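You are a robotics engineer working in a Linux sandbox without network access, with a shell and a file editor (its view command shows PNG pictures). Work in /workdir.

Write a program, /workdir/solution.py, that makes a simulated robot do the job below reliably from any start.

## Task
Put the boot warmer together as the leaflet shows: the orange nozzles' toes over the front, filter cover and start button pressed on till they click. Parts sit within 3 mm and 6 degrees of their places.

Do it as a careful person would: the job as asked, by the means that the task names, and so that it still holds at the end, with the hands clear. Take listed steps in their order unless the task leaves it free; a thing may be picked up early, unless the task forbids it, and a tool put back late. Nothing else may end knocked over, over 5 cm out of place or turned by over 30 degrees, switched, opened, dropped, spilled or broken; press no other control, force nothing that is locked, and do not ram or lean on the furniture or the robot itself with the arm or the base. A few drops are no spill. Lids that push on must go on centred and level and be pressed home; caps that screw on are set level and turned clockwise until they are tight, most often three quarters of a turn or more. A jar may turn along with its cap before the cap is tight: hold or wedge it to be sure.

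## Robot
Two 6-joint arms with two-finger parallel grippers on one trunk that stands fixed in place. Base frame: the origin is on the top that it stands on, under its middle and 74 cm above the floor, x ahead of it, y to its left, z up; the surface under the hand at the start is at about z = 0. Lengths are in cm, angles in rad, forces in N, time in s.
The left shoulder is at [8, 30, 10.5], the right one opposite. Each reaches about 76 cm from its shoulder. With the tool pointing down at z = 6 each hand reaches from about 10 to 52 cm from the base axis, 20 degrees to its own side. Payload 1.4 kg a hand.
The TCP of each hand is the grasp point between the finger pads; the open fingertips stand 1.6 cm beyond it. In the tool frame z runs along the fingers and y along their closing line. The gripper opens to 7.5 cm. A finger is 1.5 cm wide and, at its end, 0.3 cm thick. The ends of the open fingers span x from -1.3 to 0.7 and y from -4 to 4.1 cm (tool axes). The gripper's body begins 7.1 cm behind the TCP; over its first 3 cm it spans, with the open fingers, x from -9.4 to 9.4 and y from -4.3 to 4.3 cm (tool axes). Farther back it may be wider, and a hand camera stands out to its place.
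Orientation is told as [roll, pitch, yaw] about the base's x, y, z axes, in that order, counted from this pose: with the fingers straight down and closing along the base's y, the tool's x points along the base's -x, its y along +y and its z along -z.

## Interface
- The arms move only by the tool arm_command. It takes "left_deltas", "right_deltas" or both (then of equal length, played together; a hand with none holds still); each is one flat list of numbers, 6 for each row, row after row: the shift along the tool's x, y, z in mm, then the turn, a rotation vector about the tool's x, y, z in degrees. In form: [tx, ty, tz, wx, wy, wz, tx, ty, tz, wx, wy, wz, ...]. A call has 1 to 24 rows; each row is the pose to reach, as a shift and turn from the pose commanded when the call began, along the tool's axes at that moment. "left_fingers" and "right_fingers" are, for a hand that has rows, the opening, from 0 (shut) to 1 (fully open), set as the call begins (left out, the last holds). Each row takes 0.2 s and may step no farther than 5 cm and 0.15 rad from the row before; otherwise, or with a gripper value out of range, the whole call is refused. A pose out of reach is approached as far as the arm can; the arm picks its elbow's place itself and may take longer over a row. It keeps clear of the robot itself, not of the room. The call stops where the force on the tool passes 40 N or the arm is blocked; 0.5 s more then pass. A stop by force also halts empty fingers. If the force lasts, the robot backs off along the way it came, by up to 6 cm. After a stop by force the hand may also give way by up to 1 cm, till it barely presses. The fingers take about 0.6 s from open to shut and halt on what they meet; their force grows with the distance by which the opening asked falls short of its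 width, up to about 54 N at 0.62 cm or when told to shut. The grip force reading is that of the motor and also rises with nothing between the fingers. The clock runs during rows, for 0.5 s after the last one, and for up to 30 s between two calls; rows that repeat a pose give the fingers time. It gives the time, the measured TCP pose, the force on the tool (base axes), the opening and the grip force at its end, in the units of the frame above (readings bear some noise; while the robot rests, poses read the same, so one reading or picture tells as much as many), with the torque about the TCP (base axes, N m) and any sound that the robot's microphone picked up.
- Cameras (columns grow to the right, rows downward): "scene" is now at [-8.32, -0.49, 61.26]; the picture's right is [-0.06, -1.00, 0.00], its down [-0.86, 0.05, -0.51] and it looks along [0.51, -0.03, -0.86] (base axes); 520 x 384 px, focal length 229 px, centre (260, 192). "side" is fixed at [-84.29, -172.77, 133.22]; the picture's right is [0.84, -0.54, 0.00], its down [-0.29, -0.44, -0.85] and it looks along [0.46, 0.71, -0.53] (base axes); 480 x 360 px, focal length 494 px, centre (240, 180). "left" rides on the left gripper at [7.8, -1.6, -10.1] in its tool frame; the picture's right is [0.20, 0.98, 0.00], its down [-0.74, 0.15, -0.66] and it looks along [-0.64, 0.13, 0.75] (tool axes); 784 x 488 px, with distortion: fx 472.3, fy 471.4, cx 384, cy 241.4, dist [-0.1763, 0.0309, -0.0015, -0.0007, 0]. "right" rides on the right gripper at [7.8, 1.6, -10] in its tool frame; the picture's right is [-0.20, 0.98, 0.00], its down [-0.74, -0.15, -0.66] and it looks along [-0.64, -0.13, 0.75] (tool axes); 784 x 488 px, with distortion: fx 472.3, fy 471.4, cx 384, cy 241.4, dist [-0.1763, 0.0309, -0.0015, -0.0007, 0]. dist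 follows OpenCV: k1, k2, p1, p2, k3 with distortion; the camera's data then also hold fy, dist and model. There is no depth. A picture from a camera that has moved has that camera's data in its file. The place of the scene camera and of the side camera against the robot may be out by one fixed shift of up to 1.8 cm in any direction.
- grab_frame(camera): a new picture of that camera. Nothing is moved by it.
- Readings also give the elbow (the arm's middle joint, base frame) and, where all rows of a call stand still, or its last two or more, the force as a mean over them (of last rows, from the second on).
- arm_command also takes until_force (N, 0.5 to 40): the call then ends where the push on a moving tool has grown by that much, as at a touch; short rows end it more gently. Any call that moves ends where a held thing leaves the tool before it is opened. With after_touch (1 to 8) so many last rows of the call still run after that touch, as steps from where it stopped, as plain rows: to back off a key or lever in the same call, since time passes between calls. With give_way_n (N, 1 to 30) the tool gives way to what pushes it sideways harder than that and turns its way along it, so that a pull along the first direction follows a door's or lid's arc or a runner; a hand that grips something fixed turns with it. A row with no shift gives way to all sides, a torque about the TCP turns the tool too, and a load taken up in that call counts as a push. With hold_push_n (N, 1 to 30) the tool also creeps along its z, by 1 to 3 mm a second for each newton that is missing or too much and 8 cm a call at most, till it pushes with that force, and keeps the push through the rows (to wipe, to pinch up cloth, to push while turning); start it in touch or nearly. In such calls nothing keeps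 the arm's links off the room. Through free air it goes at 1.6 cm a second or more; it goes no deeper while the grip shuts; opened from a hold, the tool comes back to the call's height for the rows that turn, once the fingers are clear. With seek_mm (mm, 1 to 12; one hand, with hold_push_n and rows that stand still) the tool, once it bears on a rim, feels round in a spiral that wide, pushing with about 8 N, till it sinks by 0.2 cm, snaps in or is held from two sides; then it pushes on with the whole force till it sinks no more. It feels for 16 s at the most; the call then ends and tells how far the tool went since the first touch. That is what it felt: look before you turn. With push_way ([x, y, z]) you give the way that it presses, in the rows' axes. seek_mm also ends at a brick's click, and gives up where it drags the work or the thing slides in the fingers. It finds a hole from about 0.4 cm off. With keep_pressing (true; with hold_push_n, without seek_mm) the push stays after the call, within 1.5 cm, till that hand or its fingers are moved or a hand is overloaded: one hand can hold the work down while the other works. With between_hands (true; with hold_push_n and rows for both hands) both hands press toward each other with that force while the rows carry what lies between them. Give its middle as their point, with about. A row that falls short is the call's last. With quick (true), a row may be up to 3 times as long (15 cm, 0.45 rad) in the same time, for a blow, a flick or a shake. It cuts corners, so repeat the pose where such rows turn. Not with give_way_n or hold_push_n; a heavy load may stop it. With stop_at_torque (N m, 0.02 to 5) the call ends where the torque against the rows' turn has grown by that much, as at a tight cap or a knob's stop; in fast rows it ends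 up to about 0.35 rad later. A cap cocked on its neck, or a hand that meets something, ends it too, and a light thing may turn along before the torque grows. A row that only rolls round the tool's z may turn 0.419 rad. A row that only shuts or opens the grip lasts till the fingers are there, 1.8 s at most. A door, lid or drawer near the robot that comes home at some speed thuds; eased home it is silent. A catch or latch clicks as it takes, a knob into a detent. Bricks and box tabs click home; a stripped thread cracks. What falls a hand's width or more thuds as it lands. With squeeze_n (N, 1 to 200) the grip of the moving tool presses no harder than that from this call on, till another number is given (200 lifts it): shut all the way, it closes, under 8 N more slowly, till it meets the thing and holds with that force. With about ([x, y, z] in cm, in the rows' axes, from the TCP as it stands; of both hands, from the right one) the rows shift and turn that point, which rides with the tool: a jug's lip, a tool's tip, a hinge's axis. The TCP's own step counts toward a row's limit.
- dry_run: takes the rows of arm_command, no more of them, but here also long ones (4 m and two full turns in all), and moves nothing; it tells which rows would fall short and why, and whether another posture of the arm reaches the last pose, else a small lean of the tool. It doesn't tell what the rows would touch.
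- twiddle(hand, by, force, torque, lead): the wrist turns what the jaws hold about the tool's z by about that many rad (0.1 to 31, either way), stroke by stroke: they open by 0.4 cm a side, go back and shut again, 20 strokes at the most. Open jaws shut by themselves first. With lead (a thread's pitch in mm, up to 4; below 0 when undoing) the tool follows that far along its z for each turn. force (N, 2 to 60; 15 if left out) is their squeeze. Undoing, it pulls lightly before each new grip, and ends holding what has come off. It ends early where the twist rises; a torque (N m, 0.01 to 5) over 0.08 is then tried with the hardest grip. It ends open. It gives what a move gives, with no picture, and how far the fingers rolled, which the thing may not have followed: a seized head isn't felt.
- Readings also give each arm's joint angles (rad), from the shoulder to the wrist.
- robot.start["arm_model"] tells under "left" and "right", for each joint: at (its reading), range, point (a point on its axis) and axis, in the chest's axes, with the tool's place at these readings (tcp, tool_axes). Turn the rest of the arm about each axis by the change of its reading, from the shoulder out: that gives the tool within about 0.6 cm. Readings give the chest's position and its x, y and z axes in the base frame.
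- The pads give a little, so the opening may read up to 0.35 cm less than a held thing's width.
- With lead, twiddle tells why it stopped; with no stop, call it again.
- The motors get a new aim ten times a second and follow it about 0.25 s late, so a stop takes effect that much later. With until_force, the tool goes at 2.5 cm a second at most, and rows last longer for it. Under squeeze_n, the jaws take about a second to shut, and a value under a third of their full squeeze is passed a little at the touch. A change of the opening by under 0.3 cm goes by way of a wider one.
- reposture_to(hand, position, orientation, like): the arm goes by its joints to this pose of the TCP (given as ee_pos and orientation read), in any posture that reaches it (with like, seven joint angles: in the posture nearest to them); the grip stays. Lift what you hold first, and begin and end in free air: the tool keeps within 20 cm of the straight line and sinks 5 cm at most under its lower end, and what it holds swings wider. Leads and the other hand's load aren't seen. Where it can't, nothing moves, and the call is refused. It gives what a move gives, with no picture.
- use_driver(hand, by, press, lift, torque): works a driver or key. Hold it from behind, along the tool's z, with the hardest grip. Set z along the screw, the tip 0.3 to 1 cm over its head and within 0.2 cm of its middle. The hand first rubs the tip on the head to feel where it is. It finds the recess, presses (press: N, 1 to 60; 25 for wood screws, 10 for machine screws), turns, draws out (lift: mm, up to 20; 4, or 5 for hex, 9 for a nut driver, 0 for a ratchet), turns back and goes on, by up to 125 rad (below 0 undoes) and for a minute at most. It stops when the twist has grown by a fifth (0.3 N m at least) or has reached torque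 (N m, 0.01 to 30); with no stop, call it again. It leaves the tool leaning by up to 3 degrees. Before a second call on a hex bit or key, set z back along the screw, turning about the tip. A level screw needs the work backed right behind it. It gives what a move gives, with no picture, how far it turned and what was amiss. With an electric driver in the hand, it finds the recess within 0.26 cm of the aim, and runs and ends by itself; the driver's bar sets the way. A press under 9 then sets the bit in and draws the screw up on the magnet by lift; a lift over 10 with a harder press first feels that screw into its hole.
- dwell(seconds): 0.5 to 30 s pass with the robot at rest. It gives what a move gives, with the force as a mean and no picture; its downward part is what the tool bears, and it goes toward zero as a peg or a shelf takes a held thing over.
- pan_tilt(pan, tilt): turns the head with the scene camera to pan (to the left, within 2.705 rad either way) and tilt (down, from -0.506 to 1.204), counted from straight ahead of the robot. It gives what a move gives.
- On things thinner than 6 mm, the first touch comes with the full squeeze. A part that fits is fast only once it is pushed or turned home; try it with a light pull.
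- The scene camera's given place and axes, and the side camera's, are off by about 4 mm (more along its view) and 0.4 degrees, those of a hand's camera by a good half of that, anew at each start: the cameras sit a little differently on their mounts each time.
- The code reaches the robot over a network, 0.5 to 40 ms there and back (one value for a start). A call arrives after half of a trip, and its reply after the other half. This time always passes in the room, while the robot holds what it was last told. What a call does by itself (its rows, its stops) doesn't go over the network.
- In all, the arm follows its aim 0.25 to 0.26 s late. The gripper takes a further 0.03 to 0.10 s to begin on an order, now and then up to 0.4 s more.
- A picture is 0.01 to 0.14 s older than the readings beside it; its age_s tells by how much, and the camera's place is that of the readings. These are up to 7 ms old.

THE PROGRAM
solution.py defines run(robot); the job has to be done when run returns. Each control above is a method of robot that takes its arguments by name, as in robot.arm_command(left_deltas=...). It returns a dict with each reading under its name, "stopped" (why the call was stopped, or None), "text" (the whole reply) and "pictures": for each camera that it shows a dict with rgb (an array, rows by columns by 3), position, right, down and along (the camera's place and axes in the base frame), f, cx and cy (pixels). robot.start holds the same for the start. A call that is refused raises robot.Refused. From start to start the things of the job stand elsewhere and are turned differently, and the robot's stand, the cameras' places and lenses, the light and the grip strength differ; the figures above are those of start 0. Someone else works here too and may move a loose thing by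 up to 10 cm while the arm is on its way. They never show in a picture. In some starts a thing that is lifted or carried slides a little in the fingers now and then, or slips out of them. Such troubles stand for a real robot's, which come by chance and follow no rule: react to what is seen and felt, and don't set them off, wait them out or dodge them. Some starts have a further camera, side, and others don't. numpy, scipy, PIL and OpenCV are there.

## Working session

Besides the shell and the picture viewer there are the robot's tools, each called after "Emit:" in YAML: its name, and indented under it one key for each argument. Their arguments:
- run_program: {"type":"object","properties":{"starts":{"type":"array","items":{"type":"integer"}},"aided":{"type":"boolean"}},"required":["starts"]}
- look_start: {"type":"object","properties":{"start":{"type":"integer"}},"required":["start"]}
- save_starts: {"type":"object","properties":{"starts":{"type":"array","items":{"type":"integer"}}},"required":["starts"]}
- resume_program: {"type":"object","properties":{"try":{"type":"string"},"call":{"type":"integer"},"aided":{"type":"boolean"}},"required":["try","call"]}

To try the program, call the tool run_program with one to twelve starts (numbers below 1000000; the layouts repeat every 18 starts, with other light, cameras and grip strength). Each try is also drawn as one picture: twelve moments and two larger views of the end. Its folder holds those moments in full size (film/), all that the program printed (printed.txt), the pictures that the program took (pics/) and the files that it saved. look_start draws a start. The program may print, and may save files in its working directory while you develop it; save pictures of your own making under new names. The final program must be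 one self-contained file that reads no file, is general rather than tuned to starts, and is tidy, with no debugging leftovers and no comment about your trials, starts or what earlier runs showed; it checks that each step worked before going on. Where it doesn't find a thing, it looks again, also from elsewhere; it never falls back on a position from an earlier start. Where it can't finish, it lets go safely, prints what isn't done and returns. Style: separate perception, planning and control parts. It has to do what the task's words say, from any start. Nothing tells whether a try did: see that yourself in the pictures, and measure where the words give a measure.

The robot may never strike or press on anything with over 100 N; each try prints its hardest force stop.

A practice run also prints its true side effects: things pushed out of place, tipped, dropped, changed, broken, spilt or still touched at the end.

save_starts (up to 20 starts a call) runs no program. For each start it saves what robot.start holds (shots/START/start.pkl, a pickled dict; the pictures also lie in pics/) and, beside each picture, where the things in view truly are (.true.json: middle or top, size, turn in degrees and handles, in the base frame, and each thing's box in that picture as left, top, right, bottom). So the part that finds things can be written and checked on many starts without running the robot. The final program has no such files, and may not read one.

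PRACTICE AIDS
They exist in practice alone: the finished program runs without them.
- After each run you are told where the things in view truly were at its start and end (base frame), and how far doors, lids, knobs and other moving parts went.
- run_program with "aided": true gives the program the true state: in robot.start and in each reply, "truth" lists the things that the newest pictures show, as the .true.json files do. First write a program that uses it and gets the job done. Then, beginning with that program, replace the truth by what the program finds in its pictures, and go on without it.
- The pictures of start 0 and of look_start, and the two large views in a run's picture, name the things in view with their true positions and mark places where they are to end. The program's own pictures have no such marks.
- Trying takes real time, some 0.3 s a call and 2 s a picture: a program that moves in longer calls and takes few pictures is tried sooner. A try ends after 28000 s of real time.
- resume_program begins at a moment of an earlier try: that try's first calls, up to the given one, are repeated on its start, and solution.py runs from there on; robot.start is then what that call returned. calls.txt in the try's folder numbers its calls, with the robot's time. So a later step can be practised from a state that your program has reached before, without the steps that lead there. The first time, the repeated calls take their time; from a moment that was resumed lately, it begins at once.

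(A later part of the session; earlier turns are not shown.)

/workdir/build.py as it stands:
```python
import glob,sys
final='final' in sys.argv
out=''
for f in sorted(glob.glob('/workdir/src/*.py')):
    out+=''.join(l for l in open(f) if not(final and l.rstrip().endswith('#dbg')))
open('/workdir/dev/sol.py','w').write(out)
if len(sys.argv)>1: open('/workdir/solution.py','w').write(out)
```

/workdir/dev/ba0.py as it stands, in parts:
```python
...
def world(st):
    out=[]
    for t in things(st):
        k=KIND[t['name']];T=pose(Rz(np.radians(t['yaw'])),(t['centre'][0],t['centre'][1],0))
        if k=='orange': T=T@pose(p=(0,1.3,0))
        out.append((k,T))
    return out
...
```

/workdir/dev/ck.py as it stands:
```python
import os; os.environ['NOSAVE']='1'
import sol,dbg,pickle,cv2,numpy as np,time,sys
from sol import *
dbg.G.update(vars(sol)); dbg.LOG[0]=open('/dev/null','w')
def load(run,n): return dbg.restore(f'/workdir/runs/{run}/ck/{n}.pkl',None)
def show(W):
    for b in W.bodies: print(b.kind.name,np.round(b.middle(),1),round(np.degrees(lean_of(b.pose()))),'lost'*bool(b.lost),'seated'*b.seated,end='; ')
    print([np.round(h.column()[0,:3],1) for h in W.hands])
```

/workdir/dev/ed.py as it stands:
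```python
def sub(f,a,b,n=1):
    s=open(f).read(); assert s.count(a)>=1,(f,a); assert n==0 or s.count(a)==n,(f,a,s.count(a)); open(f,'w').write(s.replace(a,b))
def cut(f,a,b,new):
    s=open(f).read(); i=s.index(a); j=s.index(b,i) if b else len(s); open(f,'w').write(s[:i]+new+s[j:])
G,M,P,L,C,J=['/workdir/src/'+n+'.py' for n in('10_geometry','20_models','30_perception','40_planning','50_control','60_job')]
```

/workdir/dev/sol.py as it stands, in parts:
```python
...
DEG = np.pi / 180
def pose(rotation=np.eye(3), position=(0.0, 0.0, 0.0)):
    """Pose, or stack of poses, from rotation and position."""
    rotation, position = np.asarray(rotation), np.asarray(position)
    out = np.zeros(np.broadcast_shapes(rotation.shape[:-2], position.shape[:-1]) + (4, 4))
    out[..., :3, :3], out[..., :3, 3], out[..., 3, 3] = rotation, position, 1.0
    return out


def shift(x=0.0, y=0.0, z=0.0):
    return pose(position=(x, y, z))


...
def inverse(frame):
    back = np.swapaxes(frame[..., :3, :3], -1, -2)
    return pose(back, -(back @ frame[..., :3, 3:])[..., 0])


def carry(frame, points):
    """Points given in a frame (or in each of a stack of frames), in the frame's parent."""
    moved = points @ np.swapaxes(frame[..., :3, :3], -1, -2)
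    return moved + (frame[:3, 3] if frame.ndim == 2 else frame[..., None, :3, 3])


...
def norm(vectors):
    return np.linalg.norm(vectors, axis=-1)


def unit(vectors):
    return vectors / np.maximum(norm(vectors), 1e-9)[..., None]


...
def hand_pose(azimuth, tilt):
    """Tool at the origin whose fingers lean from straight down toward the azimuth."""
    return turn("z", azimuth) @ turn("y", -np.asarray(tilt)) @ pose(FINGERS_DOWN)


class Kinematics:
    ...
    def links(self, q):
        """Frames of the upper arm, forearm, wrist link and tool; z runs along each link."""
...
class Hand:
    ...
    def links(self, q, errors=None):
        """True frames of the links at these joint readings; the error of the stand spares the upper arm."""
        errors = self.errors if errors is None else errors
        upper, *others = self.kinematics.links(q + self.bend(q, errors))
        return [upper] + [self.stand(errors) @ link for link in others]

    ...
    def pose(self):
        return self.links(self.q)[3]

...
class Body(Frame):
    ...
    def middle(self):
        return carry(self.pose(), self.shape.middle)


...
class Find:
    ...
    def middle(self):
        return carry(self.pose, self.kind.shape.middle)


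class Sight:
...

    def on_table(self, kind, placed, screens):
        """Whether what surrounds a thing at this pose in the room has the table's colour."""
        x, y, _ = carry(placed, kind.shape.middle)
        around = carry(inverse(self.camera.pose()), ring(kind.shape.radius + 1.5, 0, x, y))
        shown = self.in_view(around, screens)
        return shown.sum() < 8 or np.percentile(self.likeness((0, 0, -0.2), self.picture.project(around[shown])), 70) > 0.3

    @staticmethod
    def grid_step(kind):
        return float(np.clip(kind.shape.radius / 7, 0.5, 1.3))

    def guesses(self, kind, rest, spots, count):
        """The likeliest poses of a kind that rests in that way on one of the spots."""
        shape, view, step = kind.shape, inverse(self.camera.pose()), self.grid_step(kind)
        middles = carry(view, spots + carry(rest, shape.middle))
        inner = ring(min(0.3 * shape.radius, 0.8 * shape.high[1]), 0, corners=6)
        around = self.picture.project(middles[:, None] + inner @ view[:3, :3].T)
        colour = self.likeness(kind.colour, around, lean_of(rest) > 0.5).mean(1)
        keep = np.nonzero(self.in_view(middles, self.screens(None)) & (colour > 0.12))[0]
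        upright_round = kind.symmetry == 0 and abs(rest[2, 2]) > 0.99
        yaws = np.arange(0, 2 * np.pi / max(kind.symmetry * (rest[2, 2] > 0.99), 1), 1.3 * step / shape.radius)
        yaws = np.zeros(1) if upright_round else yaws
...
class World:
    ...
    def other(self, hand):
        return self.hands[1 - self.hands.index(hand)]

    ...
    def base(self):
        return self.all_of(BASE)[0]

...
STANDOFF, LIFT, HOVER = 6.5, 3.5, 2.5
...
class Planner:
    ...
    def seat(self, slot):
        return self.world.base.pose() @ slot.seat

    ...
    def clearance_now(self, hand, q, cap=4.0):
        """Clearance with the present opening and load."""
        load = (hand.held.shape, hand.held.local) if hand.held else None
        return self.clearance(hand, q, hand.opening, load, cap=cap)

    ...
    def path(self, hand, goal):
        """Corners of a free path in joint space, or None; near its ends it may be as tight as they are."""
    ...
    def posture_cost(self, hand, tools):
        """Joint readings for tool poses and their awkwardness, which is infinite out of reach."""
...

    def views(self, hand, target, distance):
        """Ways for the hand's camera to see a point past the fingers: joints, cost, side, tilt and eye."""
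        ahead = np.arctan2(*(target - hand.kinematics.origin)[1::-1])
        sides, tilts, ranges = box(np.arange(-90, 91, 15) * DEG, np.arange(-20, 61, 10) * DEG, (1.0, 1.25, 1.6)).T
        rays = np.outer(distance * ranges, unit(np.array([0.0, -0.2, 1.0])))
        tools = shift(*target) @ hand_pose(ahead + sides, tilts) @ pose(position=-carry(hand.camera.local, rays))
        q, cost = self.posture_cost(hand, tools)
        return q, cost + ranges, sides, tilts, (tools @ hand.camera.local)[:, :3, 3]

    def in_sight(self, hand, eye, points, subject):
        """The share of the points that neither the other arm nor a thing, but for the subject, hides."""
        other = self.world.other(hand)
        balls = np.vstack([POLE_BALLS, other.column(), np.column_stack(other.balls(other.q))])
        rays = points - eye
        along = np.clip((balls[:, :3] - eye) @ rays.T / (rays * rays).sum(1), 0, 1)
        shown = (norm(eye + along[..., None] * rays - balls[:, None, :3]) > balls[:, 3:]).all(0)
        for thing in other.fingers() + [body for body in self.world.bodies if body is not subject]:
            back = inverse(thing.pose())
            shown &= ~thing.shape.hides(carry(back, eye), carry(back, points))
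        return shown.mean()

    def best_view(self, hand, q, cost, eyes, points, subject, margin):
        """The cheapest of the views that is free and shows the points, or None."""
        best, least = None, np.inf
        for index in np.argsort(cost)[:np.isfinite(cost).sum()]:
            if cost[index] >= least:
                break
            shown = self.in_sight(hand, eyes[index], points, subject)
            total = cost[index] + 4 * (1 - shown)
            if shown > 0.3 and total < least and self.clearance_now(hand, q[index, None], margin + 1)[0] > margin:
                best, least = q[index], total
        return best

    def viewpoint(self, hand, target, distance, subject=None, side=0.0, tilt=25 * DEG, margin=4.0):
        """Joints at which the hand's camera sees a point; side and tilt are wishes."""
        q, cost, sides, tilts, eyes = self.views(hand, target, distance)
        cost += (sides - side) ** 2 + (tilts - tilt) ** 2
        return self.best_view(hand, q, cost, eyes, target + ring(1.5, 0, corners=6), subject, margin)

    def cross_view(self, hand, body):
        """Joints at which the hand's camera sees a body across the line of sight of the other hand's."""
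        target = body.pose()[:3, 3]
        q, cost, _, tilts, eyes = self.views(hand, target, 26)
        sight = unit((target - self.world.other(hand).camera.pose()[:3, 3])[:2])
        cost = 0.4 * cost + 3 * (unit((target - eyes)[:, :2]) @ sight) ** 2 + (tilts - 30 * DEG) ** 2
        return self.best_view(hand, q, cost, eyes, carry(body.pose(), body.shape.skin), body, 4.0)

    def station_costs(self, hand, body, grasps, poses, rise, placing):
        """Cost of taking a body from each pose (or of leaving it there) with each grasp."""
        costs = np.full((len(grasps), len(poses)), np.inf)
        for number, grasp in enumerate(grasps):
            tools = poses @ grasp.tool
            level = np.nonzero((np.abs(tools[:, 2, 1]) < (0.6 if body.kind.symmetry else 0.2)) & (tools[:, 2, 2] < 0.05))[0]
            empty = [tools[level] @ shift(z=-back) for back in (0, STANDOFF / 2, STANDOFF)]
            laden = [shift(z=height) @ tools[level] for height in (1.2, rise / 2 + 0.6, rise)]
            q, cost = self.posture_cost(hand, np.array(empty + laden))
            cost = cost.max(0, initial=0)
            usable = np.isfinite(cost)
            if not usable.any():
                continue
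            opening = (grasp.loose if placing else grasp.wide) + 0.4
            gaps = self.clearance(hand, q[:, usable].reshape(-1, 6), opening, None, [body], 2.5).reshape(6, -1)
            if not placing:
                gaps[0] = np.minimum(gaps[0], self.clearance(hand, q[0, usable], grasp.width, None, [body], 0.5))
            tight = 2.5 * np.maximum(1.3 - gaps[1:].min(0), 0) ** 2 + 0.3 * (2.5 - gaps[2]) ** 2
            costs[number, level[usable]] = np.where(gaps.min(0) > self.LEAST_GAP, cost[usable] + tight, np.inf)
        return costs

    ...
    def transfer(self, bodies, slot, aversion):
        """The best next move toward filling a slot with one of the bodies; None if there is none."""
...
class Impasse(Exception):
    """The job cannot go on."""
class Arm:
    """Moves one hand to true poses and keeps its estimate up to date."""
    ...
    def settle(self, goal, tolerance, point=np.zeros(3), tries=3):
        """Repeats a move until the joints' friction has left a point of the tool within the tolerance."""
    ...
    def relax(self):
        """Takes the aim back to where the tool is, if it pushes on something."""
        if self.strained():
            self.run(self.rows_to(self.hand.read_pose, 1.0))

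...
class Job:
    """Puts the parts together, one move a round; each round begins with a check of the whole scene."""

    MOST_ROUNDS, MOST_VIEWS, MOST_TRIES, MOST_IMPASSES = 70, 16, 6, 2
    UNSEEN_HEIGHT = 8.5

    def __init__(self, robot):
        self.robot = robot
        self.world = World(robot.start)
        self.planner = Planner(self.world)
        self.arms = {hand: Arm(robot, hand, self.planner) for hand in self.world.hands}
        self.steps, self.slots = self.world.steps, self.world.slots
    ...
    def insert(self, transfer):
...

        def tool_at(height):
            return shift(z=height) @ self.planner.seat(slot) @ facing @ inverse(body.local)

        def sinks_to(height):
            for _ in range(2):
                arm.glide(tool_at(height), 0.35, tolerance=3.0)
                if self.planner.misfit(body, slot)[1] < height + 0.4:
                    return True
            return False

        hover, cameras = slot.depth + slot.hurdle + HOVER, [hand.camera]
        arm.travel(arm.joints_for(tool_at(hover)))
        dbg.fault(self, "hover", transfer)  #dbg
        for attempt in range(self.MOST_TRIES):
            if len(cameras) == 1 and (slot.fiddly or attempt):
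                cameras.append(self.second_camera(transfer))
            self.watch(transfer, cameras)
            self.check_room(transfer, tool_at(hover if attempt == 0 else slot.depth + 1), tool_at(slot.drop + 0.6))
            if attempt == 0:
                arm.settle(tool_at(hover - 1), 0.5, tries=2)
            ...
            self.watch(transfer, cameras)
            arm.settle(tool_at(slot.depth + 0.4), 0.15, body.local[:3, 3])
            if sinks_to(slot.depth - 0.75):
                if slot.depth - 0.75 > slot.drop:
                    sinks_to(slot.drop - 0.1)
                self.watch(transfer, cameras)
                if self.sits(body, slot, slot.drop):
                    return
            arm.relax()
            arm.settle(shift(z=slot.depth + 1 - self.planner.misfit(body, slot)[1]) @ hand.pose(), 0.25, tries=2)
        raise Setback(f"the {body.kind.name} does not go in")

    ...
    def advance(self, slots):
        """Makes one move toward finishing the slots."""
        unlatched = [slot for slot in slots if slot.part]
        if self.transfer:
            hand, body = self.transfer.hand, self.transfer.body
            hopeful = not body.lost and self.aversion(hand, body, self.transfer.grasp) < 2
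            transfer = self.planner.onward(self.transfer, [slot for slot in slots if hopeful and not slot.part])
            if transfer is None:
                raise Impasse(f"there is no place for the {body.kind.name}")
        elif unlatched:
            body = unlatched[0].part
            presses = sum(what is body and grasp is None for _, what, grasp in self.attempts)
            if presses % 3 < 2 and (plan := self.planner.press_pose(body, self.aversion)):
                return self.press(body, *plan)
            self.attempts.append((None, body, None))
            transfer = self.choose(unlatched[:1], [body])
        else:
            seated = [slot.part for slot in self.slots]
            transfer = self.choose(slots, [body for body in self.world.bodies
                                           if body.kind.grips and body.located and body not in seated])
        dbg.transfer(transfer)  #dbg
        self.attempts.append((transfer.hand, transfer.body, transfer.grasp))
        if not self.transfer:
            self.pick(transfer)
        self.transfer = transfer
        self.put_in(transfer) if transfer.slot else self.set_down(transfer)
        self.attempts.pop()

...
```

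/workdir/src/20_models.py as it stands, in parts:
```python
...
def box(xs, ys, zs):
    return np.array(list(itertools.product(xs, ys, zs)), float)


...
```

```bash
cd /workdir && sed -n '190,266p' runs/023_start161/log.txt | sed -E 's/ +/ /g; s/\[ /[/g' | awk '{ if ($2=="LOOK") { s=$1" "$2" "$3" "$4; for(i=5;i<=NF;i++) if ($i ~ /^(butto|base):/) s=s" "$i; n=index($0,"| err"); print s, substr($0,n) } else print }' | cut -c1-190; sed -n '167,205p' runs/023_start146/log.txt | sed -E 's/ +/ /g; s/\[ /[/g' | awk '{ if ($2=="LOOK") { s=$1" "$2" "$3" "$4; for(i=5;i<=NF;i++) if ($i ~ /^(air|base):/) s=s" "$i; n=index($0,"| err"); print s, substr($0,n) } else print }' | cut -c1-190
```

```text
TRANSFER start button left at [32.7 26.9 0. ] -> slot [20. -9.8 5.2] lean 0 tilt 20 wide 5.0 cost 0.1 real 315s
#171 258 l n14 [30.5 25.51 8.2 ] lag [0.05 -0.13 0.2 ] [-0.4 -0.3 -0.3] F [0 2 1] o4.99 g0 {'fingers': 0.67} 
#172 LOOK 56 left butto:0.98/1.0 | err base[0.23 -0.08 -0.13]t0/0.1
#173 260 l n5 [31.42 26.24 3.99] lag [-0.17 -0.1 -0. ] [-0.1 0.3 -0.1] F [-1 0 0] o4.99 g0 
#174 LOOK 57 left butto:0.96/1.0 | err base[0.23 -0.07 -0.13]t0/0.1
#175 262 l n3 [32.43 26.67 2.08] lag [-0.1 -0.05 0.19] [-0.1 -0.2 0.2] F [0 -1 1] o4.99 g0 
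#176 264 l n3 [32.47 26.69 1.96] lag [-0.07 -0.04 0.06] [-0.1 -0. -0. ] F [2 0 1] o2.69 g34 {'n': 40, 'fingers': 0.0} 
#177 265 l n4 [32.28 26.79 5.09] lag [-0.26 0.05 -0.31] [0. 0.2 0. ] F [-1 0 -1] o2.69 g34 
#178 LOOK 58 left butto:0.99/0.6 | err base[0.23 -0.08 -0.13]t0/0.1 butto[0.04 -0.11 0.01]t0/0.9
#179 270 l n20 [20.07 -9.41 10.63] lag [0.07 0.24 0.19] [-0. -0.3 0.6] F [-1 3 -2] o2.67 g33 
#180 LOOK 59 left base:0.78/0.4 butto:0.97/0.6 | err base[0.24 -0.06 -0.13]t0/0.1 butto[0.08 0.05 0.17]t0/1.3
#181 LOOK 60 scene base:0.90/0.3 | err base[0.25 -0.06 -0.13]t0/0.1 butto[0.09 0.05 0.17]t0/1.3
#182 273 l n3 [20.06 -9.79 9.58] lag [0.09 0.1 0.33] [-0.2 -0.1 0.2] F [-2 3 0] o2.67 g33 
#183 274 l n2 [20. -9.85 8.48] lag [0.07 0.04 0.4 ] [-0.3 -0.1 -0.1] F [2 0 1] o2.67 g33 
#184 LOOK 61 left base:0.82/0.3 butto:0.90/0.6 | err base[0.25 -0.06 -0.13]t0/0.1 butto[0.08 0.09 0.13]t2/0.9
#185 LOOK 62 scene base:0.91/0.2 | err base[0.25 -0.06 -0.13]t0/0.1 butto[0.08 0.09 0.13]t2/0.9
#186 275 l n2 [19.98 -9.65 8.09] lag [0.02 0.02 0.1 ] [0.3 0.3 -0.1] F [1 -4 3] o2.67 g32 
#187 276 l n2 [19.94 -9.66 8.12] lag [-0.04 0.1 -0.14] [0.6 0.6 -0. ] F [1 -2 1] o2.67 g33 
#188 277 l n2 [19.92 -9.69 8.18] lag [-0.11 0.15 -0.33] [0.9 0.4 -0.1] F [0 0 0] o2.67 g33 
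#189 279 l n4 [20.03 -9.7 8.11] lag [-0.06 0.18 0.54] [0.2 0. -0. ] F [2 -2 4] o2.67 g32 
#190 280 l n4 [20.05 -9.68 8.04] lag [0.01 0.23 1.35] [-0.5 -0.3 -0. ] F [0 -1 5] o2.67 g33 
#191 281 l n2 [19.97 -9.66 8.09] lag [-0.08 0.02 0.05] [0.1 -0.1 -0.1] F [-3 10 -4] o2.67 g33 
#192 282 l n2 [20.04 -9.59 8.71] lag [-0.01 0.09 -0.21] [0.2 0.1 -0. ] F [-1 2 -2] o2.67 g33 
#193 LOOK 63 left base:0.80/0.3 butto:1.00/0.6 | err base[0.27 -0.06 -0.13]t0/0.1 butto[0.16 0.06 0.06]t1/0.2
#194 LOOK 64 scene base:0.91/0.2 | err base[0.27 -0.07 -0.13]t0/0.1 butto[0.16 0.05 0.06]t1/0.2
#195 284 l n2 [20.06 -9.62 8.72] lag [0.03 0.04 0. ] [0.3 -0.1 -0.1] F [-1 -1 0] o2.67 g33 
#196 LOOK 65 left base:0.80/0.3 butto:0.89/0.6 | err base[0.29 -0.07 -0.13]t0/0.1 butto[0.19 0.02 0.15]t0/0.2
#197 LOOK 66 scene base:0.92/0.2 | err base[0.28 -0.08 -0.13]t0/0.1 butto[0.18 0. 0.15]t0/0.2
#198 285 l n2 [20.01 -9.72 8.53] lag [-0.04 -0.06 0.18] [-0. -0.2 -0.2] F [0 0 1] o2.67 g33 
#199 287 l n5 [19.97 -9.71 8.03] lag [-0.1 -0.01 1. ] [-0.4 -0.2 -0.2] F [0 -2 6] o2.67 g33 
#200 288 l n4 [20.02 -9.64 7.94] lag [-0.11 0.09 1.71] [-0.9 -0.2 -0.2] F [0 -1 8] o2.67 g33 
#201 289 l n2 [20.03 -9.49 8.1 ] lag [0. 0.16 0.16] [0.2 0. 0. ] F [-2 2 -3] o2.67 g33 
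#202 290 l n2 [19.95 -9.57 8.58] lag [-0.09 0.07 -0.22] [0.2 0. -0.1] F [-1 3 -2] o2.67 g33 
#203 LOOK 67 left base:0.80/0.3 butto:1.00/0.6 | err base[0.28 -0.08 -0.13]t0/0.1 butto[0.16 -0.01 0.13]t1/0.2
#204 LOOK 68 scene base:0.92/0.2 | err base[0.28 -0.08 -0.13]t0/0.1 butto[0.15 -0.01 0.13]t1/0.2
#205 292 l n2 [20.04 -9.68 8.74] lag [-0.07 -0.01 0.03] [-0. -0. -0.2] F [-1 0 1] o2.67 g33 
#206 LOOK 69 left base:0.79/0.3 butto:0.91/0.6 | err base[0.28 -0.07 -0.13]t0/0.0 butto[0.1 0.07 0.07]t0/0.6
#207 LOOK 70 scene base:0.91/0.2 | err base[0.27 -0.08 -0.13]t0/0.0 butto[0.09 0.06 0.06]t0/0.6
#208 294 l n2 [20.12 -9.65 8.53] lag [0. -0.03 0.19] [-0.4 -0.1 -0. ] F [0 2 0] o2.67 g33 
#209 295 l n2 [20.04 -9.74 8.26] lag [0.02 -0.02 0.08] [-0.2 0. 0.1] F [1 0 0] o2.67 g33 
#210 296 l n5 [19.97 -9.75 8.09] lag [-0.02 -0.01 0.95] [-0.5 0. 0.1] F [0 -1 4] o2.67 g33 
#211 298 l n4 [19.99 -9.69 7.97] lag [-0.04 0.05 1.7 ] [-1.1 -0.1 0.1] F [0 3 6] o2.67 g33 
#212 299 l n2 [19.91 -9.65 8.05] lag [-0.08 0.04 0.08] [-0. 0.1 0.1] F [0 -2 0] o2.67 g33 
#213 300 l n2 [19.93 -9.57 8.61] lag [-0.08 0.11 -0.27] [0.2 0.2 0.1] F [0 0 0] o2.67 g33 
#214 LOOK 71 left base:0.79/0.3 butto:1.00/0.6 | err base[0.27 -0.08 -0.13]t0/0.0 butto[0.17 0.02 0.06]t1/0.2
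#215 LOOK 72 scene base:0.91/0.2 | err base[0.27 -0.09 -0.13]t0/0.0 butto[0.17 0.01 0.06]t1/0.2
#216 301 l n2 [20.02 -9.63 8.72] lag [-0.05 0.11 -0.06] [0.1 0.2 0.3] F [-1 2 -1] o2.67 g33 
#217 LOOK 73 left base:0.80/0.3 butto:1.00/0.6 | err base[0.27 -0.08 -0.13]t0/0.0 butto[0.11 0.02 0.09]t1/0.1
#218 LOOK 74 scene base:0.92/0.2 | err base[0.27 -0.09 -0.13]t0/0.0 butto[0.11 0.01 0.08]t1/0.1
#219 303 l n2 [19.98 -9.76 8.64] lag [-0.08 -0.02 0.17] [0. 0.2 -0. ] F [0 1 0] o2.67 g33 
#220 305 l n5 [20.13 -9.77 8.12] lag [0.08 -0.06 1.01] [-0.8 -0.1 -0. ] F [1 -3 5] o2.67 g33 
#221 306 l n4 [20.02 -9.8 8.06] lag [0.14 -0.14 1.8 ] [-1.7 -0.6 -0.2] F [0 2 8] o2.67 g33 
#222 307 l n2 [20.14 -9.66 8.18] lag [0.11 0.14 0.11] [0. -0. 0.1] F [1 -6 0] o2.67 g33 
#223 308 l n2 [20.08 -9.67 8.78] lag [0.04 0.13 -0.11] [0.1 -0.1 0. ] F [-1 1 -2] o2.67 g33 
#224 LOOK 75 left base:0.80/0.3 butto:0.92/0.6 | err base[0.27 -0.09 -0.13]t0/0.0 butto[0.14 -0.01 0.07]t1/1.2
#225 LOOK 76 scene base:0.90/0.2 | err base[0.27 -0.1 -0.13]t0/0.0 butto[0.14 -0.02 0.07]t1/1.2
#226 310 l n2 [20.05 -9.72 8.76] lag [0.04 0.05 0.18] [-0.1 -0. -0.2] F [-1 2 -1] o2.67 g33 
#227 LOOK 77 left base:0.80/0.3 butto:0.90/0.6 | err base[0.28 -0.09 -0.13]t0/0.0 butto[0.11 -0.03 0.11]t1/0.4
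#228 LOOK 78 scene base:0.91/0.2 | err base[0.27 -0.1 -0.13]t0/0.0 butto[0.1 -0.04 0.11]t1/0.4
#229 311 l n2 [20. -9.69 8.54] lag [-0.01 0.04 0.37] [-0.5 -0. -0.1] F [0 0 2] o2.67 g32 
#230 313 l n5 [19.98 -9.71 7.99] lag [-0.04 0.12 1.15] [-0.7 -0. -0. ] F [1 -2 6] o2.67 g33 
#231 314 l n4 [19.98 -9.64 7.69] lag [-0.07 0.26 1.64] [-0.9 -0. -0. ] F [0 0 4] o2.67 g33 
#232 315 l n2 [19.97 -9.55 7.38] lag [-0.02 0.09 -0.3 ] [0.5 0.2 -0. ] F [0 1 -2] o2.67 g33 
#233 316 l n3 [20.02 -9.58 8.84] lag [0.02 0.06 -0.41] [0.5 0.2 -0. ] F [0 0 -2] o2.67 g32 
#234 LOOK 79 left base:0.79/0.3 butto:0.99/0.6 | err base[0.28 -0.11 -0.13]t0/0.0 butto[0.16 0. 0.07]t1/1.4
#235 LOOK 80 scene base:0.93/0.2 | err base[0.28 -0.11 -0.13]t0/0.0 butto[0.15 0. 0.07]t1/1.4
#236 318 l n2 [19.96 -9.66 8.81] lag [-0.07 0.03 -0.12] [0.4 0.1 -0.2] F [1 -3 0] o2.67 g32 
#237 LOOK 81 left base:0.78/0.3 butto:0.91/0.6 | err base[0.28 -0.11 -0.13]t0/0.0 butto[0.16 0.03 0.09]t0/0.5
#238 LOOK 82 scene base:0.91/0.2 | err base[0.27 -0.11 -0.13]t0/0.0 butto[0.16 0.02 0.09]t0/0.5
#239 320 l n2 [19.87 -9.64 8.58] lag [-0.23 0.07 0.08] [-0.1 0.2 -0.2] F [0 3 -2] o2.67 g32 
#240 321 l n2 [20.04 -9.68 8.34] lag [-0.2 0.19 0.05] [-0.2 0.2 0.1] F [-1 2 0] o2.67 g33 
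#241 322 l n5 [19.98 -9.77 8.07] lag [-0.23 0.23 0.9 ] [-0.4 0.3 0.2] F [1 -1 2] o2.67 g33 
#242 324 l n4 [20.08 -9.7 7.99] lag [-0.15 0.33 1.67] [-0.6 0.4 0. ] F [0 0 7] o2.67 g32 
#243 325 l n2 [20.12 -9.63 8.02] lag [0.03 0.07 0.03] [0.1 0.1 0.1] F [-3 6 -3] o2.67 g33 
#244 326 l n2 [20.09 -9.65 8.75] lag [0. 0.05 -0.18] [0.2 0.1 -0. ] F [0 0 -2] o2.67 g33 
SETBACK the start button does not go in
CHECKPOINT 244
TRANSFER air filter right at [28.7 -31.9 -0. ] -> slot [10.8 10. 5.4] lean 0 tilt 40 wide 5.4 cost 1.1 real 365s
#144 308 r n13 [24.53 -29.63 8.37] lag [0.03 -0.17 0.16] [0.1 0. 0.2] F [1 -1 1] o5.39 g0 {'fingers': 0.72} 
#145 LOOK 44 right air:0.79/1.0 | err base[0.01 0.11 -0.15]t0/0.1
#146 310 r n5 [26.78 -30.38 5.27] lag [-0.17 -0.17 0.3 ] [-0.1 0.3 0.2] F [0 0 2] o5.39 g0 
#147 LOOK 45 right air:0.85/1.0 | err base[0.01 0.1 -0.15]t0/0.1
#148 312 r n4 [28.19 -31.43 3.22] lag [-0.09 -0.23 0.27] [-0.2 0.1 -0.4] F [-1 2 2] o5.39 g0 
#149 312 r n2 [28.15 -31.3 3.15] lag [-0.05 -0.21 0.21] [-0.1 0.2 -0.4] F [-3 0 1] o5.39 g0 
#150 314 r n3 [28.09 -31.27 3.09] lag [-0.1 -0.18 0.15] [-0.2 0.3 -0.4] F [0 0 1] o3.07 g37 {'n': 40, 'fingers': 0.0} 
#151 316 r n4 [27.86 -31.13 6.39] lag [-0.33 -0.03 -0.06] [-0.1 0.6 -0.2] F [4 3 3] o3.07 g37 
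#152 LOOK 46 right air:0.86/0.6 | err base[0.02 0.1 -0.15]t0/0.1 air[0.2 0.06 0.04]t0/1.1
#153 321 r n21 [10.63 8.8 12.22] lag [0.05 -0.37 -0.09] [-0.3 0. -0.5] F [0 -1 -1] o3.07 g37 
#154 LOOK 47 right base:0.85/0.3 air:0.85/0.6 | err base[-0.03 0.1 -0.15]t0/0.1 air[0.04 0.12 -0.02]t0/0.6
#155 323 r n2 [10.51 9.36 11.65] lag [0.12 -0.14 0.27] [-0.1 -0. -0.6] F [1 3 1] o3.07 g37 
#156 324 r n3 [10.47 9.19 10.35] lag [0.05 -0.1 0.35] [-0.3 0.2 -0.4] F [0 1 1] o3.07 g37 
#157 LOOK 48 right base:0.79/0.3 air:0.84/0.6 | err base[-0.03 0.13 -0.15]t0/0.1 air[-0. 0.21 0.01]t1/0.3
#158 326 r n5 [10.44 9.1 9.13] lag [0.02 -0.08 0.41] [-0. 0.4 -0.2] F [0 0 0] o3.07 g37 
#159 328 r n4 [10.55 9.23 8.47] lag [0.01 0.05 0.6 ] [0.6 0.4 -0.1] F [0 2 5] o3.07 g37 
#160 LOOK 49 right base:0.77/0.3 air:0.81/0.3* | err base[-0.01 0.13 -0.15]t0/0.1 air[0.01 -0.01 0.16]t1/9.2
 misfit air filter 0.37 0.61 9.3
#161 329 r n3 [10.54 9.08 9.77] lag [0.02 -0.07 -0.29] [-0.2 0.6 -0.1] F [-1 -2 -3] o3.07 g37 
#162 330 r n2 [10.65 9.19 10.71] lag [0.09 -0.1 -0.22] [-0.3 0.3 -0.1] F [0 0 -1] o3.07 g37 
#163 LOOK 50 right base:0.79/0.3 air:0.76/0.6* | err base[-0.02 0.12 -0.15]t0/0.1 air[0.05 0.44 -0.07]t1/2.6
#164 LOOK 51 scene base:0.95/0.2 | err base[0.01 0.12 -0.15]t0/0.1 air[0.07 0.43 -0.07]t1/2.6
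#165 332 r n2 [10.54 8.8 10.48] lag [0.18 -0.11 -0.12] [-0.6 0.6 -0.3] F [0 2 0] o3.07 g37 
#166 LOOK 52 right base:0.81/0.3 air:0.67/0.6 | err base[-0.02 0.11 -0.15]t0/0.1 air[0.09 0.23 0.01]t4/2.9
#167 LOOK 53 scene base:0.90/0.2 | err base[0.01 0.11 -0.15]t0/0.1 air[0.11 0.23 0.01]t4/2.9
#168 334 r n2 [10.34 8.94 10.28] lag [0.07 -0.12 -0.03] [-0.4 0.5 -0.1] F [0 2 0] o3.07 g37 
#169 335 r n2 [10.49 8.88 10.15] lag [0.03 -0.19 -0.03] [-0.2 0.4 -0.2] F [0 2 0] o3.07 g37 
#170 336 r n5 [10.33 9.09 9.63] lag [-0.15 -0.06 0.6 ] [0.4 0.2 -0.1] F [2 2 4] o3.07 g37 
#171 337 r n3 [10.56 9.05 9.56] lag [-0.12 0.04 1.16] [1. 0. -0.] F [-1 -3 6] o3.07 g37 
#172 338 r n2 [10.58 8.87 9.5 ] lag [0.02 -0.18 -0.05] [-0.4 0.2 0. ] F [0 3 1] o3.07 g37 
#173 339 r n3 [10.58 8.87 10.48] lag [0.03 -0.19 -0.31] [-0.6 0.2 -0. ] F [0 0 -1] o3.07 g37 
#174 LOOK 54 right base:0.82/0.3 air:0.66/0.6 | err base[0.02 0.11 -0.15]t0/0.1 air[0.03 0.16 -0.05]t6/1.4
#175 LOOK 55 scene base:0.96/0.2 | err base[0.04 0.11 -0.15]t0/0.1 air[0.05 0.16 -0.05]t7/1.4
#176 341 r n2 [10.59 8.96 10.64] lag [0.14 -0.18 0.03] [-0.5 0.3 -0.3] F [0 6 1] o3.07 g37 
#177 LOOK 56 right base:0.82/0.3 air:0.65/0.6 | err base[0.02 0.1 -0.15]t0/0.1 air[0.05 0.17 -0.01]t8/0.8
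#178 LOOK 57 scene base:0.96/0.2 | err base[0.03 0.11 -0.15]t0/0.1 air[0.06 0.18 -0.01]t8/0.8
#179 343 r n2 [10.31 8.98 10.19] lag [0.02 -0.1 0.04] [-0.5 0.5 -0.1] F [0 1 2] o3.07 g37 
#180 344 r n2 [10.53 8.82 10.01] lag [0.01 -0.19 -0.09] [-0.7 0.4 -0.1] F [0 1 0] o3.07 g38 
```

```bash
cd /workdir/dev && grep -c "" /dev/null; for r in ../runs/01[68]* ../runs/02[0-3]*; do awk -v r=$r '/^TRANSFER/{k=$2" "$3" "$4; slot=($0~/-> slot/); s=0; getline_=1; cur=k" "$0} /LOOK/{ if($4=="scene" && prev~/LOOK/ && slot && !s){print r, substr(cur,1,110); s=1} } {prev=$0}' $r/log.txt; done | cut -c9-150; ls ../runs/023_start146/ck | sort -n | tr '\n' ' '; cat > t_y.py <<'E'
from ck import *
for run,n in (('023_start161',244),('023_start146',int(sys.argv[1]))):
    job=load(run,n); T=job.transfer; W=job.world; Pl=job.planner; hand=W.other(T.hand); body=T.body
    target=body.pose()[:3,3]; print(run,target.round(1),T.hand.name)
    q,cost,sides,tilts,eyes=Pl.views(hand,target,26); ok=np.nonzero(np.isfinite(cost))[0]
    rows=[(Pl.in_sight(hand,eyes[i],carry(body.pose(),body.shape.skin),body),Pl.clearance_now(hand,q[i,None],6)[0],sides[i]/DEG,tilts[i]/DEG,norm(eyes[i]-target)) for i in ok]
    print(len(ok)); print(np.array(sorted(rows,key=lambda r:-min(r[0]*8,r[1]))[:8]).round(1))
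E
```

```text
0
016_start126 start button left TRANSFER start button left at [23.9 23.3 -0. ] -> slot [22.5 -7.5  5.2] lean 0 tilt 10 wide 
016_start128 filter cover right TRANSFER filter cover right at [ 35.1 -42.4  -0. ] -> slot [10.8  7.9  5.3] lean 0 tilt 20 
016_start128 start button left TRANSFER start button left at [22.3 32.3  0. ] -> slot [12.  -8.6  5.2] lean 0 tilt 10 wide 
018_start135 start button left TRANSFER start button left at [31.1 34.5 -0. ] -> slot [ 29.5 -19.1   5.2] lean 0 tilt 30 wi
018_start138 filter cover right TRANSFER filter cover right at [ 33.9 -21.5  -0. ] -> slot [30.4 23.5  5.3] lean 0 tilt 50 
018_start139 start button left TRANSFER start button left at [29.5 26.4 -0. ] -> slot [ 25.8 -14.    5.2] lean 0 tilt 20 wi
018_start143 start button left TRANSFER start button left at [32.6 27.  -0. ] -> slot [20.  -9.8  5.2] lean 0 tilt 20 wide 
021_start153 start button left TRANSFER start button left at [31.2 34.6 -0. ] -> slot [ 29.3 -19.1   5.2] lean 0 tilt 30 wi
022_start150 start button right TRANSFER start button right at [24.8 18.   5.2] -> slot [25.5 12.6  5.2] lean 0 tilt 30 wid
022_start150 orange nozzle right TRANSFER orange nozzle right at [ 35.7 -22.6   0. ] -> slot [16.7 15.4 19.8] lean 0 tilt 5
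022_start153 start button left TRANSFER start button left at [31.2 34.6 -0. ] -> slot [ 29.3 -19.1   5.2] lean 0 tilt 30 wi
022_start156 filter cover right TRANSFER filter cover right at [30.5 23.3 12. ] -> slot [30.4 23.4  5. ] lean 0 tilt 50 wid
023_start146 air filter right TRANSFER air filter right at [ 28.7 -31.9  -0. ] -> slot [10.8 10.   5.4] lean 0 tilt 40 wide
023_start146 filter cover right TRANSFER filter cover right at [ 35.3 -42.4  -0. ] -> slot [10.9  7.8  5.3] lean 0 tilt 20 
023_start146 start button left TRANSFER start button left at [22.4 32.3  0. ] -> slot [12.1 -8.6  5.2] lean 0 tilt 10 wide 
023_start157 start button left TRANSFER start button left at [29.7 26.4 -0. ] -> slot [ 26.  -14.    5.2] lean 0 tilt 20 wi
023_start161 start button left TRANSFER start button left at [32.7 26.9  0. ] -> slot [20.  -9.8  5.2] lean 0 tilt 20 wide 
023_start161 start button left TRANSFER start button left at [19.7 -9.  12.4] -> slot [20.  -9.9  5. ] lean 0 tilt 19 wide 
023_start161 teal nozzle left TRANSFER teal nozzle left at [41.1 31.9 -0. ] -> slot [ 32.4 -19.9  14.3] lean 0 tilt 50 wide
4.pkl 35.pkl 61.pkl 81.pkl 102.pkl 126.pkl 140.pkl 218.pkl 229.pkl 251.pkl 278.pkl 286.pkl 312.pkl 323.pkl 345.pkl 367.pkl 391.pkl 415.pkl 440.pkl 465.pkl 486.pkl 509.pkl 532.pkl 551.pkl 574.pkl 
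```

```bash
cd /workdir/dev && python3 t_y.py 218
```

```text
023_start161 [20.1 -9.7  6.7] left
25
[[  0.7   2.3 -30.   50.   26. ]
 [  0.7   1.3  30.   50.   26. ]
 [  0.7   0.9 -15.   50.   26. ]
 [  0.6   0.8 -30.   40.   26. ]
 [  0.6   0.8 -15.   40.   26. ]
 [  0.6   0.1 -45.   40.   26. ]
 [  0.8  -0.7  45.   40.   26. ]
 [  0.7  -1.1  30.   40.   26. ]]
023_start146 [10.7  9.9  7.5] right
4
[[  0.9   1.1 -15.   30.   26. ]
 [  0.8   0.9  15.   30.   26. ]
 [  0.8  -0.5   0.   20.   26. ]
 [  0.8  -1.5  15.   20.   26. ]]
```

```bash
cd /workdir/dev && python3 - <<'E'
from ed import *
cut(L,'    def views(self, hand, target, distance):','    def in_sight(','''    def views(self, hand, target, distance, askance=False):
        """Ways for the hand's camera to see a point past the fingers: joints, cost, side, tilt and eye.

        Askance, the point may also be nearer or lie toward the picture's edge.
        """
        ahead = np.arctan2(*(target - hand.kinematics.origin)[1::-1])
        sides, tilts, ranges = box(np.arange(-90, 91, 15) * DEG, np.arange(-20, 61, 10) * DEG,
                                   (1.0, 1.25, 1.6) + (0.8,) * askance).T
        ways = box((0, -0.28, 0.28, -0.55, 0.55), (-0.2, -0.38), [1]) if askance else np.array([(0, -0.2, 1)])
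        rays = distance * ranges[:, None] * unit(ways)[:, None]
        tools = shift(*target) @ hand_pose(ahead + sides, tilts) @ pose(position=-carry(hand.camera.local, rays))
        q, cost = self.posture_cost(hand, tools)
        cost += np.maximum(ranges, 1 / ranges) + 3 * norm(ways - ways[0])[:, None]
        eyes = (tools @ hand.camera.local)[..., :3, 3]
        return q.reshape(-1, 6), cost.ravel(), np.tile(sides, len(ways)), np.tile(tilts, len(ways)), eyes.reshape(-1, 3)

''')
cut(L,'    def best_view(','    def viewpoint(','''    def best_view(self, hand, q, cost, eyes, points, subject, margin):
        """The cheapest of the views that is free and shows the points, or None."""
        best, least = None, np.inf
        for index in np.argsort(cost)[:np.isfinite(cost).sum()]:
            if cost[index] >= least:
                break
            if self.clearance_now(hand, q[index, None], margin + 1)[0] > margin:
                shown = self.in_sight(hand, eyes[index], points, subject)
                if shown > 0.3 and cost[index] + 4 * (1 - shown) < least:
                    best, least = q[index], cost[index] + 4 * (1 - shown)
        return best

''')
sub(L,"self.views(hand, target, 26)","self.views(hand, target, 26, askance=True)")
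sub(L,"carry(body.pose(), body.shape.skin), body, 4.0)","carry(body.pose(), body.shape.skin), body, 3.0)")
E
cd .. && python3 build.py && cd dev && cat > t_y.py <<'E'
from ck import *
for run,n in (('023_start161',244),('023_start146',218)):
    job=load(run,n); T=job.transfer; W=job.world; Pl=job.planner; hand=W.other(T.hand); body=T.body
    target=body.pose()[:3,3]; print(run,target.round(1),T.hand.name)
    t=time.time(); qq=Pl.cross_view(hand,body); print(time.time()-t,qq)
    if qq is not None:
        eye=(hand.links(qq)[3]@hand.camera.local)[:3,3]; print('eye',eye.round(1),'own eye',T.hand.camera.pose()[:3,3].round(1),'tcp',hand.links(qq)[3][:3,3].round(1),Pl.clearance_now(hand,qq[None],9),Pl.in_sight(hand,eye,carry(body.pose(),body.shape.skin),body), Pl.path(hand,qq) is not None)
    q,cost,sides,tilts,eyes=Pl.views(hand,target,26,True); ok=np.nonzero(np.isfinite(cost))[0]; c=Pl.clearance_now(hand,q[ok],6); print(len(ok),[(c>x).sum() for x in (2,3,4,5)])
E
python3 t_y.py
```

```text
023_start161 [20.1 -9.7  6.7] left
1.378312349319458 [ 2.24985902 -0.51778357  2.4687953   1.15298129  2.62189932  1.48531768]
eye [ -4.4 -18.3   8.2] own eye [13.8 -0.8 15.9] tcp [  6.3 -11.4  10.2] [3.6412772] 0.7678571428571429 True
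992 [np.int64(68), np.int64(47), np.int64(34), np.int64(23)]
023_start146 [10.7  9.9  7.5] right
0.855196475982666 [ 2.37258901 -0.64952395  2.22786391  1.17449862  2.16469499  0.90908729]
eye [-7.7 25.5 17.2] own eye [ 6.6 -3.1 12.9] tcp [-3.1 13.3 14.7] [3.53283374] 0.75 True
603 [np.int64(44), np.int64(20), np.int64(8), np.int64(1)]
```

```bash
cd /workdir/dev && cat > t_y.py <<'E'
from ck import *
np.set_printoptions(suppress=True,linewidth=200)
for run,n in (('023_start161',244),('023_start146',218)):
    job=load(run,n); T=job.transfer; W=job.world; Pl=job.planner; hand=W.other(T.hand); body=T.body
    target=body.pose()[:3,3]; print(run,target.round(1),T.hand.name,'own eye',T.hand.camera.pose()[:3,3].round(1))
    q,cost,sides,tilts,eyes=Pl.views(hand,target,26,True); ok=np.nonzero(np.isfinite(cost)&(np.abs(q[:,0])<1.7))[0]; c=Pl.clearance_now(hand,q[ok],6)
    B=W.bodies; W.bodies=[]; c2=Pl.clearance_now(hand,q[ok],6); W.bodies=B
    o=W.other(hand); qo=o.q; o.q=Arm.PARKED; c3=Pl.clearance_now(hand,q[ok],6); o.q=qo
    sight=unit((target-T.hand.camera.pose()[:3,3])[:2])
    for j in np.argsort(-c)[:12]:
        i=ok[j]; print(f'{c[j]:.1f} nobodies {c2[j]:.1f} noarm {c3[j]:.1f} cost {cost[i]:.1f} shown {Pl.in_sight(hand,eyes[i],carry(body.pose(),body.shape.skin),body):.1f} cos {unit((target-eyes[i])[:2])@sight:.1f}',eyes[i].round(),q[i].round(1),round(sides[i]/DEG),round(tilts[i]/DEG))
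E
python3 t_y.py
```

```text
023_start161 [20.1 -9.7  6.7] left own eye [13.8 -0.8 15.9]
6.0 nobodies 6.0 noarm 6.0 cost 3.4 shown 1.0 cos -1.0 [ 30. -38.  20.] [-0.  -0.   1.8  1.4  1.1 -1.5] 30 30
6.0 nobodies 6.0 noarm 6.0 cost 3.3 shown 0.8 cos -0.9 [ 22. -39.  20.] [-0.1 -0.3  2.   1.3  1.1 -1.4] 15 30
6.0 nobodies 6.0 noarm 6.0 cost 3.6 shown 0.8 cos -0.8 [ 21. -42.  10.] [-0.5 -0.2  2.2  1.3  0.7 -1.8] 15 50
6.0 nobodies 6.0 noarm 6.0 cost 3.2 shown 0.7 cos -0.7 [ 15. -39.  20.] [-0.2 -0.5  2.1  1.4  1.1 -1.2] 0 30
6.0 nobodies 6.0 noarm 6.0 cost 3.4 shown 0.8 cos -0.8 [ 22. -41.  15.] [-0.3 -0.3  2.1  1.3  0.9 -1.6] 15 40
6.0 nobodies 6.0 noarm 6.0 cost 3.9 shown 0.8 cos -0.9 [ 22. -41.  14.] [-0.4 -0.2  2.1  1.4  0.7 -1.8] 15 50
6.0 nobodies 6.0 noarm 6.0 cost 3.6 shown 0.8 cos -0.9 [ 23. -40.  19.] [-0.2 -0.3  1.9  1.4  0.9 -1.5] 15 40
6.0 nobodies 6.0 noarm 6.0 cost 3.6 shown 0.7 cos -0.7 [ 15. -39.  19.] [-0.4 -0.5  2.1  1.4  0.9 -1.3] 0 40
6.0 nobodies 6.0 noarm 6.0 cost 3.9 shown 1.0 cos -1.0 [ 30. -38.  19.] [-0.1 -0.   1.7  1.5  0.9 -1.6] 30 40
5.6 nobodies 5.6 noarm 5.6 cost 3.4 shown 0.7 cos -0.7 [ 14. -41.  15.] [-0.5 -0.6  2.3  1.4  0.9 -1.5] 0 40
5.5 nobodies 5.5 noarm 6.0 cost 3.5 shown 0.8 cos -0.9 [ 24. -37.  24.] [-0.  -0.2  1.8  1.4  1.1 -1.2] 15 30
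5.4 nobodies 5.4 noarm 6.0 cost 3.4 shown 0.7 cos -0.7 [ 16. -37.  24.] [-0.1 -0.4  1.9  1.4  1.1 -1. ] 0 30
023_start146 [10.7  9.9  7.5] right own eye [ 6.6 -3.1 12.9]
5.0 nobodies 5.2 noarm 5.0 cost 3.1 shown 0.9 cos -1.0 [21. 31. 17.] [ 0.2 -0.4  2.1  1.3  0.9 -1.3] -15 40
4.9 nobodies 4.9 noarm 6.0 cost 3.3 shown 0.9 cos -0.9 [27. 28. 17.] [ 0.4 -0.2  1.9  1.4  0.9 -1.5] -30 40
4.5 nobodies 4.5 noarm 5.0 cost 2.9 shown 1.0 cos -1.0 [16. 31. 21.] [ 0.4 -0.5  2.1  1.3  1.2 -0.9] 0 30
4.0 nobodies 5.7 noarm 4.0 cost 3.6 shown 0.9 cos -0.9 [27. 29. 14.] [ 0.2 -0.1  2.   1.4  0.7 -1.7] -30 50
4.0 nobodies 4.2 noarm 4.0 cost 3.0 shown 0.9 cos -0.9 [26. 28. 18.] [ 0.5 -0.2  2.   1.3  1.1 -1.4] -30 30
3.7 nobodies 3.7 noarm 6.0 cost 3.0 shown 0.9 cos -1.0 [21. 29. 21.] [ 0.4 -0.3  2.   1.3  1.1 -1.1] -15 30
3.5 nobodies 3.5 noarm 4.0 cost 3.1 shown 0.8 cos -0.8 [31. 23. 18.] [ 0.6 -0.   1.8  1.4  1.1 -1.6] -45 30
3.4 nobodies 3.4 noarm 4.0 cost 2.7 shown 0.9 cos -1.0 [22. 32. 15.] [ 0.2 -0.4  2.2  1.5  0.9 -1.7] -30 40
3.4 nobodies 3.4 noarm 3.4 cost 2.9 shown 1.0 cos -1.0 [12. 30. 24.] [ 0.6 -0.5  2.   1.4  1.4 -0.5] 15 20
3.0 nobodies 3.0 noarm 5.0 cost 2.8 shown 0.9 cos -1.0 [21. 29. 21.] [ 0.5 -0.3  2.   1.3  1.3 -1. ] -15 20
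3.0 nobodies 6.0 noarm 3.0 cost 3.4 shown 0.9 cos -1.0 [22. 33. 14.] [ 0.  -0.3  2.2  1.4  0.7 -1.6] -15 50
3.0 nobodies 3.8 noarm 3.0 cost 2.8 shown 1.0 cos -1.0 [16. 31. 21.] [ 0.5 -0.5  2.1  1.3  1.3 -0.8] 0 20
```

```bash
cd /workdir/dev && python3 - <<'E'
from ed import *
sub(L,'''        sight = unit((target - self.world.other(hand).camera.pose()[:3, 3])[:2])
        cost = 0.4 * cost + 3 * (unit((target - eyes)[:, :2]) @ sight) ** 2 + (tilts - 30 * DEG) ** 2
''','''        sight = unit(target - self.world.other(hand).camera.pose()[:3, 3])
        cost = 0.4 * cost + 3 * (unit(target - eyes) @ sight) ** 2 + (tilts - 30 * DEG) ** 2 + np.nan_to_num(q[:, 0] / 1.4) ** 4
''')
sub(L,"carry(body.pose(), body.shape.skin), body, 3.0)","carry(body.pose(), body.shape.skin), body, 3.8)")
sub(J,'''        def tool_at(height):
            return shift(z=height) @ self.planner.seat(slot) @ facing @ inverse(body.local)
''','''        def tool_at(height):
            return shift(*nudge, height) @ self.planner.seat(slot) @ facing @ inverse(body.local)
''')
sub(J,'''        hover, cameras = slot.depth + slot.hurdle + HOVER, [hand.camera]
''','''        hover, cameras, nudge = slot.depth + slot.hurdle + HOVER, [hand.camera], np.zeros(2)
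''')
sub(J,'''            arm.relax()
            arm.settle(shift(z=slot.depth + 1 -''','''            nudge = self.planner.nudge(hand, body, attempt)
            arm.relax()
            arm.settle(shift(z=slot.depth + 1 -''')
sub(L,'''    def station_costs(''','''    @staticmethod
    def nudge(hand, body, failures):
        """How far to aim beside a slot after so many misses: first along the line of sight, which is judged worst."""
        x, y = 0.15 * unit((body.middle() - hand.camera.pose()[:3, 3])[:2])
        return np.array([(0, 0), (x, y), (-x, -y), (-y, x), (y, -x)][failures % 5])

    def station_costs(''')
sub(L,"def nudge(hand, body, failures):","def nudge(hand, body, retry):")
sub(L,"[failures % 5]","[retry % 5]")
sub(L,'How far to aim beside a slot after so many misses: first along the line of sight, which is judged worst.','How far to aim beside a slot at each retry: first along the line of sight, which is judged worst.')
sub(J,'''        dbg.transfer(transfer)  #dbg
''','''        dbg.transfer(transfer)  #dbg
        if sum(what is transfer.body for _, what, _ in self.attempts) >= self.MOST_FAILURES:
            raise Impasse(f"the {transfer.body.kind.name} will not go into its place")
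''')
sub(J,"MOST_ROUNDS, MOST_VIEWS, MOST_TRIES, MOST_IMPASSES = 70, 16, 6, 2","MOST_ROUNDS, MOST_VIEWS, MOST_TRIES, MOST_FAILURES, MOST_IMPASSES = 70, 16, 6, 12, 2")
E
cd .. && python3 build.py && cd dev && cat > t_y.py <<'E'
from ck import *
for run,n in (('023_start161',244),('023_start146',218)):
    job=load(run,n); T=job.transfer; W=job.world; Pl=job.planner; hand=W.other(T.hand); body=T.body
    target=body.pose()[:3,3]; print(run,target.round(1),T.hand.name)
    t=time.time(); qq=Pl.cross_view(hand,body); print(time.time()-t,qq)
    if qq is not None:
        eye=(hand.links(qq)[3]@hand.camera.local)[:3,3]; print('eye',eye.round(1),'own eye',T.hand.camera.pose()[:3,3].round(1),'tcp',hand.links(qq)[3][:3,3].round(1),Pl.clearance_now(hand,qq[None],9),Pl.in_sight(hand,eye,carry(body.pose(),body.shape.skin),body), Pl.path(hand,qq) is not None)
    print(Pl.viewpoint(hand,W.base.middle(),34,W.base))
E
python3 t_y.py
```

```text
023_start161 [20.1 -9.7  6.7] left
1.1655192375183105 [ 0.16367473 -0.00614027  1.61151503  1.46119791  1.23524371 -1.35031784]
eye [ 30.3 -35.2  24.2] own eye [13.8 -0.8 15.9] tcp [ 32.8 -24.4  17.7] [4.79889155] 0.9464285714285714 True
None
023_start146 [10.7  9.9  7.5] right
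0.6751070022583008 [ 0.38377627 -0.51433889  2.06396453  1.31912587  1.15464748 -0.88885327]
eye [16.  31.4 21.1] own eye [ 6.6 -3.1 12.9] tcp [20.4 19.9 16.4] [4.50811061] 0.967391304347826 True
None
```

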